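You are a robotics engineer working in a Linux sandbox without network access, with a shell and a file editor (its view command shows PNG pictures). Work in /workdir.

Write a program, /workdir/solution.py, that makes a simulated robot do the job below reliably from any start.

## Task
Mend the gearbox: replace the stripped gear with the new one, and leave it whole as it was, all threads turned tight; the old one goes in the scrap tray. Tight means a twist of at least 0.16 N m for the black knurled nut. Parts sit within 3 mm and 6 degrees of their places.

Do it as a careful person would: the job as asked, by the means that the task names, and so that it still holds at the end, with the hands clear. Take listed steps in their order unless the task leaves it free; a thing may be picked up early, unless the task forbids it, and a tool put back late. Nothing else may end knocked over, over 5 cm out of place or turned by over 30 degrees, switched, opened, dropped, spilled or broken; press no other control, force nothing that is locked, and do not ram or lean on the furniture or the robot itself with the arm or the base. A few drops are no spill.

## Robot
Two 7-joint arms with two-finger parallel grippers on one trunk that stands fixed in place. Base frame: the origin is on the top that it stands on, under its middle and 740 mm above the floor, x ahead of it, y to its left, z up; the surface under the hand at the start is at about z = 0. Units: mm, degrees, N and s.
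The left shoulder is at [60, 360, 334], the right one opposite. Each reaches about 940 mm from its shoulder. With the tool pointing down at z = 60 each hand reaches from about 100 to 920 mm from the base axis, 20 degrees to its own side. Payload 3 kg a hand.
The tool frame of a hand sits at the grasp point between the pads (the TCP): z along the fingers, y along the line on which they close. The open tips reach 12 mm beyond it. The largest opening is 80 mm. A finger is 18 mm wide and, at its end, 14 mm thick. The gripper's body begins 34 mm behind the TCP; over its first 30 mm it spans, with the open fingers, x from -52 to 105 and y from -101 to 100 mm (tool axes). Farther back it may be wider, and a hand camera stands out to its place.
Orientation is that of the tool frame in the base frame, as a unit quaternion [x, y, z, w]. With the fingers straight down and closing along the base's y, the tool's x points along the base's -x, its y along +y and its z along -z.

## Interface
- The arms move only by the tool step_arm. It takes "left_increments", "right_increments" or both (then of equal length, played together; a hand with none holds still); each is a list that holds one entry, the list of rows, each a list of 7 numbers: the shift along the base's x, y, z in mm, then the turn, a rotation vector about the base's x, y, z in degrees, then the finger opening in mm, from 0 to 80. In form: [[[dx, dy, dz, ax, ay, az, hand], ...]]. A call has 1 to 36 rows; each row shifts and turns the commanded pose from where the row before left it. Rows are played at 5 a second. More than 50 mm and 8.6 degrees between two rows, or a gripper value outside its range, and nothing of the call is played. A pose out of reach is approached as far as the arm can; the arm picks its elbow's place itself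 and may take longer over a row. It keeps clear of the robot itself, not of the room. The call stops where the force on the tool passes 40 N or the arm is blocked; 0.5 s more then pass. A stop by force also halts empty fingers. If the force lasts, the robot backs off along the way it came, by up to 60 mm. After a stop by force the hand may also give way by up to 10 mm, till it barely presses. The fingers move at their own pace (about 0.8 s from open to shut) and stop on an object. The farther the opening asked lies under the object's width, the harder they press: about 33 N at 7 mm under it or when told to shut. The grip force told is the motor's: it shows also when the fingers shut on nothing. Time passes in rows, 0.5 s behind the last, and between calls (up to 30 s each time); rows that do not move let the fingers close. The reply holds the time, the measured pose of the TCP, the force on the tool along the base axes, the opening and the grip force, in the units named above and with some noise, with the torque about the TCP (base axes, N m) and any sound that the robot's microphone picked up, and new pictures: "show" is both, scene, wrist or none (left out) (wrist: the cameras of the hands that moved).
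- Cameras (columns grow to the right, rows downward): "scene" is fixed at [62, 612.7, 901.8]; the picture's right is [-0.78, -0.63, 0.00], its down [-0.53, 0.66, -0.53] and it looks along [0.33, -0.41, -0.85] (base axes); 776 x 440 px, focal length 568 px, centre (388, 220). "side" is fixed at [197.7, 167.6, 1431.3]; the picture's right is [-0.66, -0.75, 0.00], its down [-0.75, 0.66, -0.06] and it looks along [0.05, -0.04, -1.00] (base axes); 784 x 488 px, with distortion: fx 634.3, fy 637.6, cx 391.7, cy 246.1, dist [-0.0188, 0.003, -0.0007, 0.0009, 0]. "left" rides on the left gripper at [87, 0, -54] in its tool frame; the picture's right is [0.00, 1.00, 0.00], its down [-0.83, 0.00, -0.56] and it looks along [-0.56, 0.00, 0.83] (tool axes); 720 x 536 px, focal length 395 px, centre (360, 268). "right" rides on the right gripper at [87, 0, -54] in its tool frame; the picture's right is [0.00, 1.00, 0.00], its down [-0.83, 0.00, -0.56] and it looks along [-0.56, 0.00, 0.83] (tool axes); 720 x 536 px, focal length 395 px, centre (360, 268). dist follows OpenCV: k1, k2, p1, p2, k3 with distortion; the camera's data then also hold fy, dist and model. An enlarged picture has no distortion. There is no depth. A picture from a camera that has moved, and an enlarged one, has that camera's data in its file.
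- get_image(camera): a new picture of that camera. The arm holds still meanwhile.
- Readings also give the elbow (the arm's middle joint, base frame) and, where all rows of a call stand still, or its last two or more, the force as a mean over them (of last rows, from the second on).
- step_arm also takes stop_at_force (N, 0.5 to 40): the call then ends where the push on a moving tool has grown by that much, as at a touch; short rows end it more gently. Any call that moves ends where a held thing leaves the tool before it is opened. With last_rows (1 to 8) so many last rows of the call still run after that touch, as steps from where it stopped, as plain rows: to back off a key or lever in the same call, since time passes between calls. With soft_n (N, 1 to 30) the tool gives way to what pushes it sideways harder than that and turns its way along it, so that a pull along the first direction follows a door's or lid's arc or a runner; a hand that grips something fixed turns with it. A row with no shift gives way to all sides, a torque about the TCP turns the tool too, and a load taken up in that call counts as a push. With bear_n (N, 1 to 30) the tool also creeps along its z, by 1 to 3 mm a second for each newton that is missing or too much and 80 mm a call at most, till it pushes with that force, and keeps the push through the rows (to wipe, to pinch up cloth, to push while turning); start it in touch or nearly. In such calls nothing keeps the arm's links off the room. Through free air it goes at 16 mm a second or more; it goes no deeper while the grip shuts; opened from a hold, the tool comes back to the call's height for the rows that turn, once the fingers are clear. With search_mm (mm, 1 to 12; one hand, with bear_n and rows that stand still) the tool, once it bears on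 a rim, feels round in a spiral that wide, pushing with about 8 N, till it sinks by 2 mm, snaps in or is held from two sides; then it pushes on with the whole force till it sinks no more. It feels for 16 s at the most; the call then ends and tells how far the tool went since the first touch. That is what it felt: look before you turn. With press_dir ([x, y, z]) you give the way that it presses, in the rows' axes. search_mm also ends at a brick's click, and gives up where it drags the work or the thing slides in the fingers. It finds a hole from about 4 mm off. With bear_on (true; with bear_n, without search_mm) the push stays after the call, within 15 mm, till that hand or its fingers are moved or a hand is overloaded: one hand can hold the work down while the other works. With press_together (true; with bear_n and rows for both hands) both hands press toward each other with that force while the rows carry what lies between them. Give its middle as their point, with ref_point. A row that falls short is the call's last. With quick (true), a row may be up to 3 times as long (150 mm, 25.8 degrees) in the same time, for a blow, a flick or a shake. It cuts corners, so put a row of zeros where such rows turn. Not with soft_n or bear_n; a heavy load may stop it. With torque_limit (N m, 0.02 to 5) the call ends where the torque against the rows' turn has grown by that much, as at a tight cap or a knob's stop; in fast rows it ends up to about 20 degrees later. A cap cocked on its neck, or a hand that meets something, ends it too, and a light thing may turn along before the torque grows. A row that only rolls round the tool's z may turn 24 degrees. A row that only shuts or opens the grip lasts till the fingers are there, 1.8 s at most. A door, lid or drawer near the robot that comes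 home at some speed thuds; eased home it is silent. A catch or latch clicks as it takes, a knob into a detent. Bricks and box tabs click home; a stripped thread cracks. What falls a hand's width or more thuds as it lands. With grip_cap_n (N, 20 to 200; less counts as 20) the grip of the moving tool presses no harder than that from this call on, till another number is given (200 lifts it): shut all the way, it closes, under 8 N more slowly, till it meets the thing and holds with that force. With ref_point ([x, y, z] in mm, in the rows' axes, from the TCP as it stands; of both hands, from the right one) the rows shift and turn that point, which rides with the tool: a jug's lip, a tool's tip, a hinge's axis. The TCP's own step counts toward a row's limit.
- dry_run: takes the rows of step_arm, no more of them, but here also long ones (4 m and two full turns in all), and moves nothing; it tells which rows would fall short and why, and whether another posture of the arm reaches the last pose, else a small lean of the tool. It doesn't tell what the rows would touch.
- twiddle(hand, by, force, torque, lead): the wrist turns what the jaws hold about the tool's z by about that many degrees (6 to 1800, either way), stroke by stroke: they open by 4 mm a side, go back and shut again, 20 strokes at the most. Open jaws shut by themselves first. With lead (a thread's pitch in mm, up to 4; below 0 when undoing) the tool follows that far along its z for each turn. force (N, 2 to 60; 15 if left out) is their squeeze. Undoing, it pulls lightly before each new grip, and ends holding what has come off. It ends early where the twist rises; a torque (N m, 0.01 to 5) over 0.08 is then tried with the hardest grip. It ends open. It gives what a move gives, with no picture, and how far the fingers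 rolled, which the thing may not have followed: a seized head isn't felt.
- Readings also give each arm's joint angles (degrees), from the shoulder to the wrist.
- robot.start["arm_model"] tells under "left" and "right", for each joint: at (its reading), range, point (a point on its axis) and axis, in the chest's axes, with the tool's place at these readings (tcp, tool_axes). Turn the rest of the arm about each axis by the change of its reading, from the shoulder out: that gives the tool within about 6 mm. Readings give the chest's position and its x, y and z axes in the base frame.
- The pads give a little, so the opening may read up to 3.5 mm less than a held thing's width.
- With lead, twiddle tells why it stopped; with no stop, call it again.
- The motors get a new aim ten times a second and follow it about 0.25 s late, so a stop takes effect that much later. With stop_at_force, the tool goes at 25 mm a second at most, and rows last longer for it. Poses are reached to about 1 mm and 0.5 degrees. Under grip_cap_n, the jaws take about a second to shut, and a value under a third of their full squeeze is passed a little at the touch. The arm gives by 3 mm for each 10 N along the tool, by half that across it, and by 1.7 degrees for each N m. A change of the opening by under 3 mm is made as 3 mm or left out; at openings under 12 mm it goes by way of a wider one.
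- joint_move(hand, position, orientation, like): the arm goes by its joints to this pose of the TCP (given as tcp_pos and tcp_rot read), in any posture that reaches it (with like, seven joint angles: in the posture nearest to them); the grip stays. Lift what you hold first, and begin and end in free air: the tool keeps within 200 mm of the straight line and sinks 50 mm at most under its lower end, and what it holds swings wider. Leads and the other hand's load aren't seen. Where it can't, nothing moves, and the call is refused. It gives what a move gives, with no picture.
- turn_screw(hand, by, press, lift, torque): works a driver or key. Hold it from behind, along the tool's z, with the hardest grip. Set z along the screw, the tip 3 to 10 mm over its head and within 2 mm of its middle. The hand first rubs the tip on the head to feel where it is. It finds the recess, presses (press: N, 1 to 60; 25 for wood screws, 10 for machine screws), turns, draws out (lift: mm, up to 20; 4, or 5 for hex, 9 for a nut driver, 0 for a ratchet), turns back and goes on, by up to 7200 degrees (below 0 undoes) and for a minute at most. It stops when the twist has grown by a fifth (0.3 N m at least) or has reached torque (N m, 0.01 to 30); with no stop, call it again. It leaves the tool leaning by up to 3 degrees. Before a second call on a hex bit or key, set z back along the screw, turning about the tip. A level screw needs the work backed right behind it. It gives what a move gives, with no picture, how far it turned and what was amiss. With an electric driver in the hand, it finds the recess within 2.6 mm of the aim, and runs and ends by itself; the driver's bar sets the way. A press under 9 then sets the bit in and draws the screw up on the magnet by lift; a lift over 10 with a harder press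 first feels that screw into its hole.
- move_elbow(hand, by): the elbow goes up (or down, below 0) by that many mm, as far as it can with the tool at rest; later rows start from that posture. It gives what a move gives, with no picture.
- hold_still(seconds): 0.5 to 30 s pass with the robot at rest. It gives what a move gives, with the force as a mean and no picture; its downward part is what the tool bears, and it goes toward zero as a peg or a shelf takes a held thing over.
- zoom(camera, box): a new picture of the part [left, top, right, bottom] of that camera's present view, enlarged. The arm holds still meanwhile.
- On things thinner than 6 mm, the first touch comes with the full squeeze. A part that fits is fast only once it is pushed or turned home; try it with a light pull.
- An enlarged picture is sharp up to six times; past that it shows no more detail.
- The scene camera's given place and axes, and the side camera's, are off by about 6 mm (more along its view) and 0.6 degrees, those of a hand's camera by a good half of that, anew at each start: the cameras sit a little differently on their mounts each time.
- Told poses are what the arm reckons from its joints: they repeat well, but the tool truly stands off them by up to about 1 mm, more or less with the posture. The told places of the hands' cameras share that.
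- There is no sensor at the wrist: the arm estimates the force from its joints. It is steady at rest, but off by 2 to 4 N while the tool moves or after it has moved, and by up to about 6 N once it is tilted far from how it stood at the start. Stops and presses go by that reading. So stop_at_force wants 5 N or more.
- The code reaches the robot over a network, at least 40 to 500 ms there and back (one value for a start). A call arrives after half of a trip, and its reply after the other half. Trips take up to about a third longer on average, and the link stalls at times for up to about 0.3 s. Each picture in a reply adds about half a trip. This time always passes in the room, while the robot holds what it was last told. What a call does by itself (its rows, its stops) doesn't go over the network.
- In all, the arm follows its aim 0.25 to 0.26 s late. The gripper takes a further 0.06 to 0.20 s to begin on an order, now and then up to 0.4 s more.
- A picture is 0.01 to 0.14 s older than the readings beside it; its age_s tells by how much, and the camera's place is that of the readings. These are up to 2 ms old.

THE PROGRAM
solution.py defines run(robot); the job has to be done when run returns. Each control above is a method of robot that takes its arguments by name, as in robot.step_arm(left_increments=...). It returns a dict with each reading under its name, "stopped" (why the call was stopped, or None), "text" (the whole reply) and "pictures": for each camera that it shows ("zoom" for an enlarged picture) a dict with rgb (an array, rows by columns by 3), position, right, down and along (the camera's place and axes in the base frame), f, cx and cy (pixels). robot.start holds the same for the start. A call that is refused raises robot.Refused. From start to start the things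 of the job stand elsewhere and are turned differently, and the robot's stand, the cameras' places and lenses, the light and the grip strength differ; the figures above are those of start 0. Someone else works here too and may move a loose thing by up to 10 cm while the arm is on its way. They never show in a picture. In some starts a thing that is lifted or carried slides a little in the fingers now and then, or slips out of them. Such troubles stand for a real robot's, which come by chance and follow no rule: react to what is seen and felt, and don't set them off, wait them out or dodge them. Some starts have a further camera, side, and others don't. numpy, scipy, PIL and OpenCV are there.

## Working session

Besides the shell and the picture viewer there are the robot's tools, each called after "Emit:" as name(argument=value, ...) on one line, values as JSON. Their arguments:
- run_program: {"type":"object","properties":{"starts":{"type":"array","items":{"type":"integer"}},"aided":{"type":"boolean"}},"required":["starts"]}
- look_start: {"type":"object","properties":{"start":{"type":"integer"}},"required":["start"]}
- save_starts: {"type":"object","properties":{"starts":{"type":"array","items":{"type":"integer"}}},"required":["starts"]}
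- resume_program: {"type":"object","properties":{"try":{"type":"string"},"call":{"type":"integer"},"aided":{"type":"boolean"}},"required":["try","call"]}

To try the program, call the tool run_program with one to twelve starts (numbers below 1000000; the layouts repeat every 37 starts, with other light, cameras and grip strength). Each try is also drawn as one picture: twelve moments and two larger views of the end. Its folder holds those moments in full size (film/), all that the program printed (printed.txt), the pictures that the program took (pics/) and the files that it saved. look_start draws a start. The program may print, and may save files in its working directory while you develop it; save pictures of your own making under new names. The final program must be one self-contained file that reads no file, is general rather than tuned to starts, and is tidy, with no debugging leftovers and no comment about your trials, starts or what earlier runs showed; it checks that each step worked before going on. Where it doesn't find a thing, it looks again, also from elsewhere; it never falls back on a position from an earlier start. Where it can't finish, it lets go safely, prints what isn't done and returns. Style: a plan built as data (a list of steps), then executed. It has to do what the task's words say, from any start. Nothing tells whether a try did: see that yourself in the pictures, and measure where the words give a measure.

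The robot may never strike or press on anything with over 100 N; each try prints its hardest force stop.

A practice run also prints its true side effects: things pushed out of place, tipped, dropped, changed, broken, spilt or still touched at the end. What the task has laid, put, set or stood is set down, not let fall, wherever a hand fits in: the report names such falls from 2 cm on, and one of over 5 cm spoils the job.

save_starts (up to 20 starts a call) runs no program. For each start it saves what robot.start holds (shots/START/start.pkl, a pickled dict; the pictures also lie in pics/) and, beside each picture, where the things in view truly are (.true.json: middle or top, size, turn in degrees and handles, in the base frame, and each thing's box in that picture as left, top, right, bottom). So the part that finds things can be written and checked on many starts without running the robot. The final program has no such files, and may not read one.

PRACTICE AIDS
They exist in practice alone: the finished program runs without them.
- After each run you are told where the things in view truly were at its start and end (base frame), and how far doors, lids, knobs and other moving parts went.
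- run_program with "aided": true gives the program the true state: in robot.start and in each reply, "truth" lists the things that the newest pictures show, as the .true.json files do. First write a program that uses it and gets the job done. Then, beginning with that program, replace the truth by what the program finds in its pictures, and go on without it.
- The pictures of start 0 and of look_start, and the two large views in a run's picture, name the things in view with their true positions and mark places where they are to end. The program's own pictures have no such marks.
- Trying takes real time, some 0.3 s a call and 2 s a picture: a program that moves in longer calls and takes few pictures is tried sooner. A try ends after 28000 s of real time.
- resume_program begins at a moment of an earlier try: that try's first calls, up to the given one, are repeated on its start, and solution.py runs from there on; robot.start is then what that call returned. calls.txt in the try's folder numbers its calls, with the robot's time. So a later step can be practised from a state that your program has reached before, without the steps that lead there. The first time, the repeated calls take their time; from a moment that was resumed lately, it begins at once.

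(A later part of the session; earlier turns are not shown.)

View /workdir/runs/040_start156/film.png

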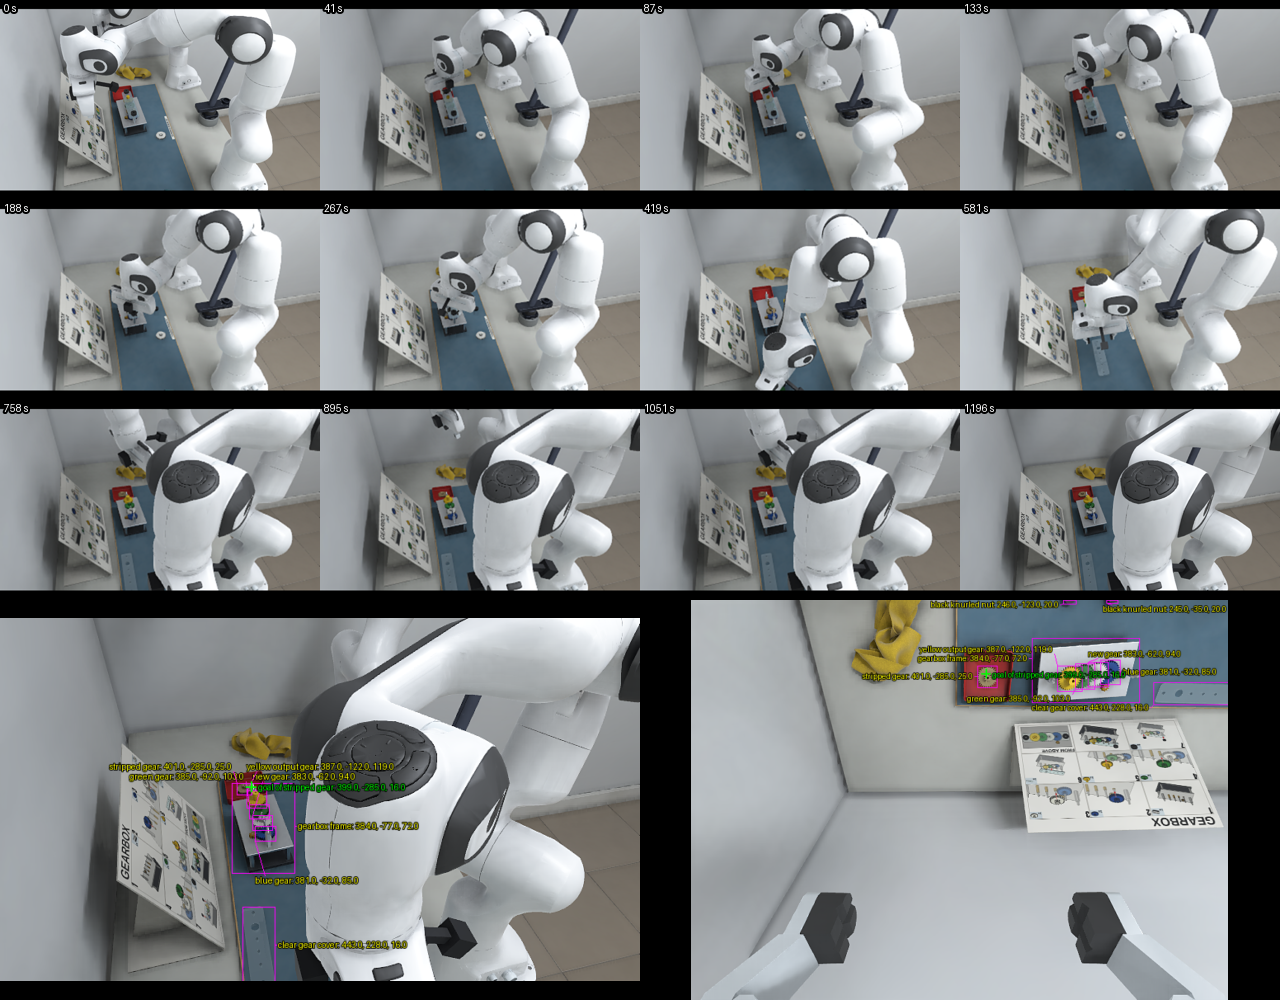

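```bash
cd /workdir; ls; wc -l p1_vision.py p2_job.py core.py; cp p1_vision.py p1_v040.bak; cp p2_job.py p2_v040.bak; cat build.sh; cat ed.py
```

```text
__pycache__
build.sh
cal_counts.pkl
core.py
data.py
dbg.py
dev.py
dump.py
dump2.py
dump3.py
e33.py
e34.py
e35.py
e36.py
e37.py
e38.py
e60.py
e61.py
e62.py
e63.py
e64.py
e65.py
ed.py
exp.py
exp2.py
exp3.py
exp4.py
exp5.py
exp6.py
exp7.py
kin.py
lib0.py
mc.py
mont.py
old_gather.py
p1_v024.bak
p1_v028.bak
p1_v032.bak
p1_v037.bak
p1_v039.bak
p1_vision.py
p2_job.py
p2_v024.bak
p2_v026.bak
p2_v028.bak
p2_v032.bak
p2_v037.bak
p2_v039.bak
pics
runs
shots
solution.py
start0
t1.py
t10.py
t11.py
t12.py
t13.py
t14.py
t15.py
t16.py
t17.py
t18.py
t19.py
t2.py
t20.py
t21.py
t22.py
t23.py
t24.py
t25.py
t26.py
t27.py
t28.py
t29.py
t3.py
t30.py
t31.py
t32.py
t33.py
t34.py
t35.py
t36.py
t37.py
t38.py
t39.py
t4.py
t40.py
t41.py
t42.py
t43.py
t44.py
t45.py
t46.py
t5.py
t50.py
t51.py
t52.py
t53.py
t54.py
t55.py
t56.py
t57.py
t58.py
t59.py
t6.py
t60.py
t61.py
t62.py
t63.py
t64.py
t65.py
t66.py
t67.py
t68.py
t7.py
t8.py
t9.py
truth.py
v
vis.py
   449 p1_vision.py
   917 p2_job.py
  1366 core.py
  2732 total
cd /workdir && cat p1_vision.py p2_job.py > core.py
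class F:
    def __init__(s,p): s.p=p;s.t=open(p).read()
    def sub(s,a,b,n=1):
        assert s.t.count(a)==n,(s.t.count(a),a)
        s.t=s.t.replace(a,b)
    def between(s,a,b,new):
        i=s.t.index(a);j=s.t.index(b,i);s.t=s.t[:i]+new+s.t[j:]
    def save(s): open(s.p,'w').write(s.t)
```

```bash
cd /workdir; sed -n 1,420p p2_job.py
```

```text
# ---------------------------------------------------------------- moving

TRAVEL_Z, SWING_Z, LOOK_Z, CARRIED_FOOT_Z = 185.0, 215.0, 165.0, 155.0
FINGER_TIP, FINGER_HALF, FINGER_THICK, WRIST_BACK = 12.0, 9.0, 15.0, 210.0
# The gripper's slab, camera bar and flange: from and to along the tool's x, half width, distance behind the TCP.
BODY = [(-21.0, 21.0, 102.0, 34.0), (-53.0, 108.0, 19.0, 45.0), (-45.0, 45.0, 45.0, 112.0)]
WRIST_REACH, SLIGHT_PITCH = (300.0, 770.0), 15.0
EASY_ROLL, UTMOST_ROLL = 146.0, (-155.0, 168.0)
WRIST_FROM_OTHER_ARM, TCP_FROM_OTHER_ARM = 215.0, 195.0
# With the wrist closer than ELBOW_LEVEL the elbow stands out behind the shoulder, and a wall may be near.
ELBOW_LEVEL, ELBOW_ROOM = 390.0, 40.0
REST = {"left": (380.0, 600.0, 450.0), "right": (340.0, -350.0, 700.0)}


class Trouble(Exception):
    """A step didn't work out."""


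def orientation(yaw, pitch):
    """Fingers down, the camera looking toward `yaw`; with a pitch the wrist leans that way too."""
    return Rotation.from_euler("ZY", [yaw, pitch], degrees=True) * Rotation.from_quat([0, 1, 0, 0])


def backward(yaw, pitch):
    return orientation(yaw, pitch).apply([0, 0, -1.0])


@lru_cache
def hand_shadows(pitch, opening, rise):
    """Where the hand stays under `rise` above the TCP: middles along its heading, and half sizes."""
    c, s, shadows = np.cos(np.radians(pitch)), np.sin(np.radians(pitch)), []
    fingers = -FINGER_HALF, FINGER_HALF, opening / 2 + FINGER_THICK, -FINGER_TIP
    for first, last, half_width, behind in BODY + [fingers]:
        side, back = np.meshgrid(np.linspace(first, last, 60), np.arange(behind, 250.0, 2.0))
        ahead = (back * s - side * c)[side * s + back * c < rise]
        if ahead.size:
            shadows.append(((ahead.min() + ahead.max()) / 2, (np.ptp(ahead) / 2, half_width)))
    return shadows


class Arm:
    """One arm: `pose` and `width` are what it reads, `pitch` and `opening` what it was told."""

    def __init__(self, robot, side):
        model = robot.start["arm_model"][side]
        self.robot, self.side = robot, side
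        self.shoulder = np.array(model["point"][0], float) + robot.start["chest position"]
        self.sense = np.sign(model["axis"][0][2])
        self.mount, self.resting, self.pitch, self.opening = None, False, 0.0, WIDEST
        self.refused_wrists = []
        self.read(robot.start)
        eye, axes = View(robot.start["pictures"][side], np.zeros(6)).told
        self.tcp_from_camera = axes @ (self.pose[:3] - eye)

    def read(self, reply):
        position = np.array(reply[f"{self.side}_tcp_pos"], float)
        closing = Rotation.from_quat(reply[f"{self.side}_tcp_rot"]).apply([0, 1.0, 0])
        self.pose = np.r_[position, self.unwrapped(np.degrees(np.arctan2(-closing[0], closing[1])), position)]
        self.width = float(reply[f"{self.side}_opening"])

    def bearing(self, position):
        offset = np.asarray(position)[..., :2] - self.shoulder[:2]
        return np.degrees(np.arctan2(offset[..., 1], offset[..., 0]))

    def easiest_yaw(self, position):
        """The yaw that leaves the last joint in the middle of its range."""
        return self.bearing(position) + 45.0 * self.sense

    def unwrapped(self, yaw, position, period=360.0):
        middle = self.easiest_yaw(position)
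        return middle + wrap(yaw - middle, period)

    def roll(self, wrist, yaw):
        return wrap(yaw - self.easiest_yaw(wrist)) * self.sense

    def reaches(self, position, yaw, pitch=0.0):
        wrist, other = position + WRIST_BACK * backward(yaw, pitch), self.shoulder * [1, -1, 1]
        out, roll = apart(wrist, self.shoulder), self.roll(wrist, yaw)
        if pitch > SLIGHT_PITCH:
            leans_out = np.abs(wrap(yaw - self.bearing(position))) < 125
            free = (out > WRIST_REACH[0] - 20) & (np.abs(roll) < EASY_ROLL) & leans_out
        else:
            free = (out > WRIST_REACH[0]) & (UTMOST_ROLL[0] < roll) & (roll < UTMOST_ROLL[1])
        elbow_right = (ELBOW_LEVEL - out) * np.sin(np.radians(self.bearing(wrist))) * (self.side == "right")
        return (free & (out < WRIST_REACH[1]) & (elbow_right < ELBOW_ROOM)
                & (apart(wrist, other) > WRIST_FROM_OTHER_ARM) & (apart(position, other) > TCP_FROM_OTHER_ARM)
                & np.all([apart(wrist, place) > 15 for place in self.refused_wrists], axis=0))

    def stretch(self, position, yaw, pitch):
        """By how much a pose that the arm reaches lies outside its comfortable range."""
        wrist, other = position + WRIST_BACK * backward(yaw, pitch), self.shoulder * [1, -1, 1]
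        out, off = apart(wrist, self.shoulder), apart(wrist, other)
        excesses = (360 - out, out - 710, 300 - off, 10 * (245 - off), 260 - apart(position, other),
                    10 * (np.abs(self.roll(wrist, yaw)) - EASY_ROLL))
        return sum(np.maximum(excess, 0) for excess in excesses)

    def swing(self, position, yaw, pitch=0.0):
        """Takes the empty hand there, high above everything: by the joints while it is nearly upright."""
        self.rise(SWING_Z)
        self.tip(np.clip(self.pitch, -SLIGHT_PITCH, SLIGHT_PITCH))
        slight, yaw = np.clip(pitch, -SLIGHT_PITCH, SLIGHT_PITCH), self.unwrapped(yaw, position)
        wrist = position + WRIST_BACK * backward(yaw, pitch)
        goal, bearing = raised(wrist - WRIST_BACK * backward(yaw, slight), position[2]), self.bearing(wrist)
        like = [self.sense * bearing, 0.0, 0.0, 135.0, 0.0, 50.0, self.sense * (bearing - yaw)]
        try:
            reply = self.robot.joint_move(hand=self.side, position=goal.tolist(), like=[float(q) for q in like],
                                          orientation=orientation(yaw, slight).as_quat().tolist())
        except self.robot.Refused as refusal:
            self.refused_wrists.append(wrist)
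            raise Trouble(f"the {self.side} arm can't get there") from refusal
        self.read(reply)
        self.pitch, self.resting = slight, False
        if not reply["stopped"]:
            self.tip(pitch)
        if reply["stopped"] or np.linalg.norm(self.pose[:3] - position) > 8:
            raise Trouble(f"the {self.side} arm was held up on its way")

    def tip(self, pitch):
        """Leans the hand while the wrist stays over its spot and the TCP at its height."""
        if pitch != self.pitch:
            shift = WRIST_BACK * (backward(self.pose[3], self.pitch) - backward(self.pose[3], pitch))
            rows, self.pitch = self.rows(raised(shift, 0.0), tip=pitch - self.pitch), pitch
            self.play(rows)

    def rest(self):
        if not self.resting:
            self.swing(REST[self.side], 0.0)
            self.resting = True

    def rows(self, shift=(0, 0, 0), turn=0.0, step=30.0, turn_step=8.0, tip=0.0):
        count = int(max(1, np.ceil(np.linalg.norm(shift) / step), np.ceil(np.hypot(turn, tip) / turn_step)))
        return [[*(np.r_[shift, turned([0, tip, turn], self.pose[3])] / count).tolist(), self.opening]] * count

    def play(self, rows, **limit):
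        """Plays the rows and lets the arm settle. Tells whether the limit ended them."""
        rows = rows + self.rows()
        for first in range(0, len(rows), 36):
            reply = self.robot.step_arm(**{f"{self.side}_increments": [rows[first:first + 36]]}, **limit)
            self.read(reply)
            if reply["stopped"]:
                if "stop_at_force" in limit and any(word in reply["stopped"] for word in ("asked", "limit")):
                    return True
                raise Trouble(reply["stopped"])
        return False

    def move(self, position, yaw=None, step=30.0, touch=None):
        """A straight move. With `touch` it ends at that force, and tells whether it did."""
        turn = 0.0 if yaw is None else self.unwrapped(yaw, position) - self.pose[3]
        if self.play(self.rows(position - self.pose[:3], turn, step), **{"stop_at_force": touch} if touch else {}):
            return True
        if np.linalg.norm(self.pose[:3] - position) > 10:
            raise Trouble(f"the {self.side} arm doesn't reach that far")
        return False

    def follow(self, way, yaw):
        """Goes through these places, the first of them its own, while the last joint turns evenly to that yaw."""
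        easiest = self.easiest_yaw(way)
        yaws = easiest + np.linspace(self.pose[3] - easiest[0], wrap(yaw - easiest[-1]), len(way))
        self.play([row for shift, turn in zip(np.diff(way, axis=0), np.diff(yaws)) for row in self.rows(shift, turn)])

    def lift(self, by, **options):
        return self.move(self.pose[:3] + by * UP, **options)

    def rise(self, z):
        if self.pose[2] < z - 2:
            self.lift(z - self.pose[2])

    def grip(self, opening, squeeze=200.0):
        self.opening = float(opening)
        self.play(self.rows(), grip_cap_n=squeeze)

    def look(self):
        picture = self.robot.get_image(camera=self.side)["pictures"][self.side]
        view = View(picture, np.zeros(6) if self.mount is None else self.mount)
        self.pose = np.r_[view.told[0] + self.tcp_from_camera @ view.told[1], self.pose[3]]
        return view


# ---------------------------------------------------------------- the job

OVERVIEWS = [((330.0, 50.0, 520.0), 0.0), ((350.0, -120.0, 470.0), 20.0), ((360.0, 160.0, 470.0), 20.0)]
# Places from which the camera is measured: turn from the heading, back, aside, height, pitch. The last two are spares.
UPRIGHT_VIEWS = [(0, 0, 0, 300, 15), (-90, 0, 0, 230, 0), (90, 0, 0, 230, 0), (0, 20, 70, 230, 0),
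                 (0, 20, -70, 230, 0), (0, 45, 0, SWING_Z, 0), (-60, 0, 0, 260, 0), (60, 0, 0, 260, 0)]
LEANING_VIEWS = [(0, 0, 0, 270, 30), (-50, 0, 0, 250, 30), (50, 0, 0, 250, 30), (0, 0, 50, 230, 40),
                 (0, 0, -50, 230, 40), (-35, 0, 0, 240, 40), (35, 0, 0, 240, 40)]
# The pitches with which a part may be fetched, and how much each counts against a grasp.
PITCHES = {0.0: 0.0, 15.0: 1.5, -15.0: 1.5, 28.0: 3.0, 40.0: 4.0, -25.0: 8.0, 50.0: 10.0}
GOOD_SCORE, SLIDE, LONGEST_SLIDE = 0.3, 1.5, 12.0
# With this squeeze the pads slip round a nut at about twice the twist that it needs.
NUT_SQUEEZE, NUT_LOOSE = 28.0, 30.0
TRIES = 6
# Where a part is tried that lands on top of its pin: distances from the pin's seen place, and directions.
FEELING = [(0.0, [0]), (1.1, [180, 0, 120, 300, 60, 240]), (2.1, range(0, 360, 36))]


@dataclass
class Grasp:
    arm: Arm
    yaw: float
    pitch: float
    hold: Hold

    def tcp(self, foot):
        """Where the TCP is when the part's foot is there; leaning fingers end as high as upright ones."""
        lean = np.radians(abs(self.pitch))
        rise = FINGER_TIP * (np.cos(lean) - 1) + FINGER_HALF * np.sin(lean)
        return foot + turned([-self.hold.ahead, -self.hold.aside, self.hold.height + rise], self.yaw)

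    def resembles(self, other):
        alike = (self.arm, self.pitch, self.hold) == (other.arm, other.pitch, other.hold)
        return alike and abs(wrap(self.yaw - other.yaw)) < 25


class Job:
    """What is known of the scene, and the steps that the plan is made of."""

    def __init__(self, robot):
        self.left, self.right = Arm(robot, "left"), Arm(robot, "right")
        self.arm = self.worker = self.right
        self.board = self.gearbox = self.tray = None
        self.mounted = {part: 0.0 for part in (OLD_GEAR, GREEN_GEAR, YELLOW_GEAR, COVER, MOTOR_NUT, OUTPUT_NUT)}
        self.loose = {}
        self.load = self.grasp = self.held = self.held_seen = None
        self.seen_ahead_on_pin = {}
        self.failed_spots, self.failed_grasps = [], []

    # -- where things are

    def board_gap(self, places):
        return Block(self.board[:3], self.board[3], BOARD_HALF).gap(Block(places, self.board[3], (0, 0)))

    def on_board(self, places, margin=0.0):
        return self.board_gap(places) < margin

    def in_tray(self, place):
        return Block(self.tray[:3], self.tray[3], TRAY_HALF).gap(Block(place[:3], 0.0, (0, 0))) < 0

    def ground(self, place):
        return TRAY_FLOOR if self.in_tray(place) else BOARD_TOP if self.on_board(place[:3]) else 0.0

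    def footprints(self):
        return [Block(self.tray[:3], self.tray[3], TRAY_HALF), Block(self.gearbox[:3], self.gearbox[3], PLATE_HALF),
                *(Block(pose[:3], pose[3], part.shape.half) for part, pose in self.loose.items())]

    def obstacles(self, without, yaw):
        """All that the hand has to keep off; round things are boxed in with that yaw."""
        box, tray, board = self.gearbox, self.tray, self.board
        blocks = [Block(box[:3], box[3], PLATE_HALF, PLATE_TOP),
                  Block(box[:3], box[3], COVER_HALF if COVER in self.mounted else WORKS_HALF, GEARBOX_TOP), MAST]
        blocks += [Block(placed([0, BOARD_HALF[1] + 100 + gap, 0], board), board[3], (600, 100), top)
                   for gap, top in BEHIND_BOARD]
        blocks += [Block(placed([end * (BOARD_HALF[0] + 100 + gap), 0, 0], board), board[3], (100, 300), top)
                   for (gap, top), end in product(BESIDE_BOARD, (-1, 1))]
        blocks += [Block(tray[:3] + turned([TRAY_HALF[0] - 3, 0, 0], tray[3] + turn), tray[3] + turn,
                         (3, TRAY_HALF[1]), TRAY_TOP) for turn in (0, 90, 180, 270)]
        return blocks + [Block(pose[:3], pose[3] if part is COVER else yaw, half, pose[2] + top)
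                         for part, pose in self.loose.items() if part is not without for half, top in part.shape.tiers]

    def clearance(self, part, foot, grasp):
        """How far the hand keeps from everything else when it holds the part with its foot there."""
        tcp, least = grasp.tcp(foot), np.inf
        for block in self.obstacles(part, grasp.yaw):
            for ahead, half in hand_shadows(grasp.pitch, grasp.hold.span, block.top + 3 - np.max(tcp[..., 2])):
                least = np.minimum(least, block.gap(Block(tcp + turned([ahead, 0, 0], grasp.yaw), grasp.yaw, half)))
        return least

    def stud_reach(self, arm):
        return min(apart(seat_of(nut, self.gearbox), arm.shoulder) for nut in (MOTOR_NUT, OUTPUT_NUT))

    def heading(self):
        """The worker's yaw at the gearbox: along it, the fingers closing across."""
        return self.worker.unwrapped(self.gearbox[3], self.gearbox, 180.0)

    def other(self, arm):
        return self.left if arm is self.right else self.right

    def use(self, arm):
        self.other(arm).rest()
        self.arm = arm
        if arm.mount is None:
            self.measure_camera(arm)
        return arm

    def survey(self):
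        """Finds the board, the gearbox, the tray and the new gear from high above."""
        self.left.rest()
        for position, yaw in OVERVIEWS:
            self.right.swing(position, yaw, 15.0)
            if self.read_overview(self.right.look()):
                self.worker = max(self.left, self.right, key=self.stud_reach)
                return
        raise Trouble("the kit isn't all in sight")

    def read_overview(self, view):
        self.board = sight_board(view, OVERVIEWS[0][0])
        if self.board is None:
            return False
        span = BOARD_HALF[1] + 60, BOARD_HALF[0] + 40
        score, box = search(view, view.tone(RED), PLATE, self.board, span, np.arange(0, 180, 2.0), 2.5, self.on_board)
        if score < 0.45:
            return False
        yellow = view.tone(YELLOWISH)
        self.gearbox = max((box + [0, 0, 0, turn] for turn in (0, 180)), key=lambda pose: np.mean(
            view.sample(yellow, view.project(placed(HUB.points * [0.7, 0.7, 1], seat_of(YELLOW_GEAR, pose)))[None])))
        self.tray = self.sight_tray(view, self.board, span)
        if self.tray is None:
            return False
        allowed = self.open_ground(NEW_GEAR, view)
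        score, self.loose[NEW_GEAR] = glimpse(view, NEW_GEAR, raised(self.board, BOARD_TOP), span, allowed)
        return score > 0.5

    @staticmethod
    def sight_tray(view, near, span):
        score, pose = search(view, view.tone(REDDISH), TRAY, raised(near, 0.0), span, np.arange(0, 90, 2.0), 2.0)
        return pose if score > 0.5 else None

    def open_ground(self, part, view, tried=()):
        """Tells at which places the part could lie in view without being one of the other things."""
        taken = [pose for other, pose in self.loose.items() if other is not part] + list(tried)

        def allowed(places):
            free = [self.on_board(places, 15.0)] + [apart(places, pose) > 18 for pose in taken]
            rays = (view.eye - places) / (view.eye[2] - BOARD_TOP)
            for z, half in (PLATE_TOP, PLATE_HALF), (STUD_TOP, COVER_HALF):
                crossing = places + rays * (z - BOARD_TOP - part.shape.height)
                free.append(Block(self.gearbox[:3], self.gearbox[3], half).gap(Block(crossing, 0.0, (0, 0))) > 0)
            return np.all(free, axis=0)

        return allowed

    def measure_camera(self, arm):
        """Finds how the hand's camera really sits, from views of the gearbox with the hand turned and shifted."""
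        upright = arm is self.worker
        places, views, poses, yaws = UPRIGHT_VIEWS if upright else LEANING_VIEWS, [], [], []
        for turn, back, aside, z, pitch in places:
            if len(views) == len(places) - 2:
                break
            easiest = arm.easiest_yaw(self.gearbox)
            yaw = (self.heading() if upright else arm.bearing(self.gearbox)) + turn
            yaw = np.clip(yaw, easiest - EASY_ROLL - 6, easiest + EASY_ROLL + 6)
            try:
                arm.swing(self.gearbox[:3] + turned([-back, aside, z], yaw), yaw, pitch)
            except Trouble:
                continue
            view, heights = arm.look(), np.arange(-12, 13, 4.0)
            pose = sight_gearbox(view, self.gearbox, 18, 3, heights)
            if pose is None:
                pose = sight_gearbox(view, self.gearbox, 130, 45, heights[1::2])
                if pose is None:
                    continue
                views, poses, yaws = [], [], []
            self.gearbox = pose * [1, 1, 0, 1]
            views.append(view)
            poses.append(pose)
            yaws.append(yaw)
        if len(views) < 4 or np.ptp(yaws) < 45:
            raise Trouble("too few views of the gearbox")
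        mount, gearbox, share = fit_mount(views, poses, YELLOW_GEAR in self.mounted)
        if share < 0.6:
            raise Trouble("the views of the gearbox don't agree")
        arm.mount, self.gearbox = mount, gearbox

    def go_over(self, position, yaw, pitch=0.0):
        """Brings the hand there from above: by the joints when it is empty, else in a straight line."""
        arm = self.arm
        far = arm.pitch != pitch or apart(arm.pose, position) > 30 or abs(wrap(yaw - arm.pose[3])) > 30
        if far and self.load is None:
            arm.swing(raised(position, max(position[2], SWING_Z)), yaw, pitch)
        arm.rise(min(position[2], TRAVEL_Z))
        if np.linalg.norm(arm.pose[:3] - position) > 2 or abs(wrap(yaw - arm.pose[3])) > 1:
            arm.move(position, yaw)

    def route(self, goal):
        """Places on the way to `goal` that keep the load over the bare board as far as may be."""
        arm, grid = self.arm, placed(level_grid(goal[2] * UP, (26, 9), 12.0).reshape(-1, 3), self.board)
        places, yaw = np.vstack([arm.pose[:3], goal, grid]), arm.easiest_yaw(self.board)
        costs = np.where(arm.reaches(places, yaw), 1 + arm.stretch(places, yaw, 0.0) / 20, 1000.0)
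        for block in self.footprints():
            gap = block.gap(Block(places, block.yaw, self.load.shape.half))
            costs += (20 if block.half == PLATE_HALF else 10) * np.clip(0.7 - gap / 12, 0, 1)
        steps = apart(places, places[:, None]) + 0.1
        _, onward = dijkstra(steps * (costs + costs[:, None]) * np.where(steps < 30, 1, 1000), indices=1,
                             return_predecessors=True)
        way = [0]
        while way[-1] != 1:
            way.append(onward[way[-1]])
        return places[way]

    def carry(self, position, yaw):
        """Brings the load over that place: low if it is held well, and a small one round the other things."""
        arm, held_well = self.arm, self.grasp.hold is self.load.shape.hold
        goal = raised(position, CARRIED_FOOT_Z - self.held[2] if held_well else TRAVEL_Z)
        if held_well and self.load is not COVER:
            arm.rise(goal[2])
            arm.follow(self.route(goal), yaw)
        self.go_over(goal, yaw, arm.pitch)

    def look_at_gearbox(self):
        """Measures the gearbox from just above it and returns that view."""
        if self.load is None:
            if self.stud_reach(self.worker) < WRIST_REACH[0]:
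                self.worker = max(self.left, self.right, key=self.stud_reach)
            self.use(self.worker)
        close = 45, SWING_Z if self.load is COVER else TRAVEL_Z
        for back, z in close, close, (20, 300), close, (70, 240), close:
            self.go_over(self.gearbox[:3] + turned([-back, 0, z], self.heading()), self.heading())
            view = self.arm.look()
            pose = sight_gearbox(view, self.gearbox, 8, 3)
            pose = sight_gearbox(view, self.gearbox, 130, 45) if pose is None else pose
            if pose is not None:
                moved, self.gearbox = relative(self.gearbox, pose), pose
                if (back, z) == close and apart(moved, np.zeros(2)) < 12 and abs(moved[3]) < 8:
                    return view
        raise Trouble("the gearbox isn't in sight")

    # -- taking and leaving parts
```

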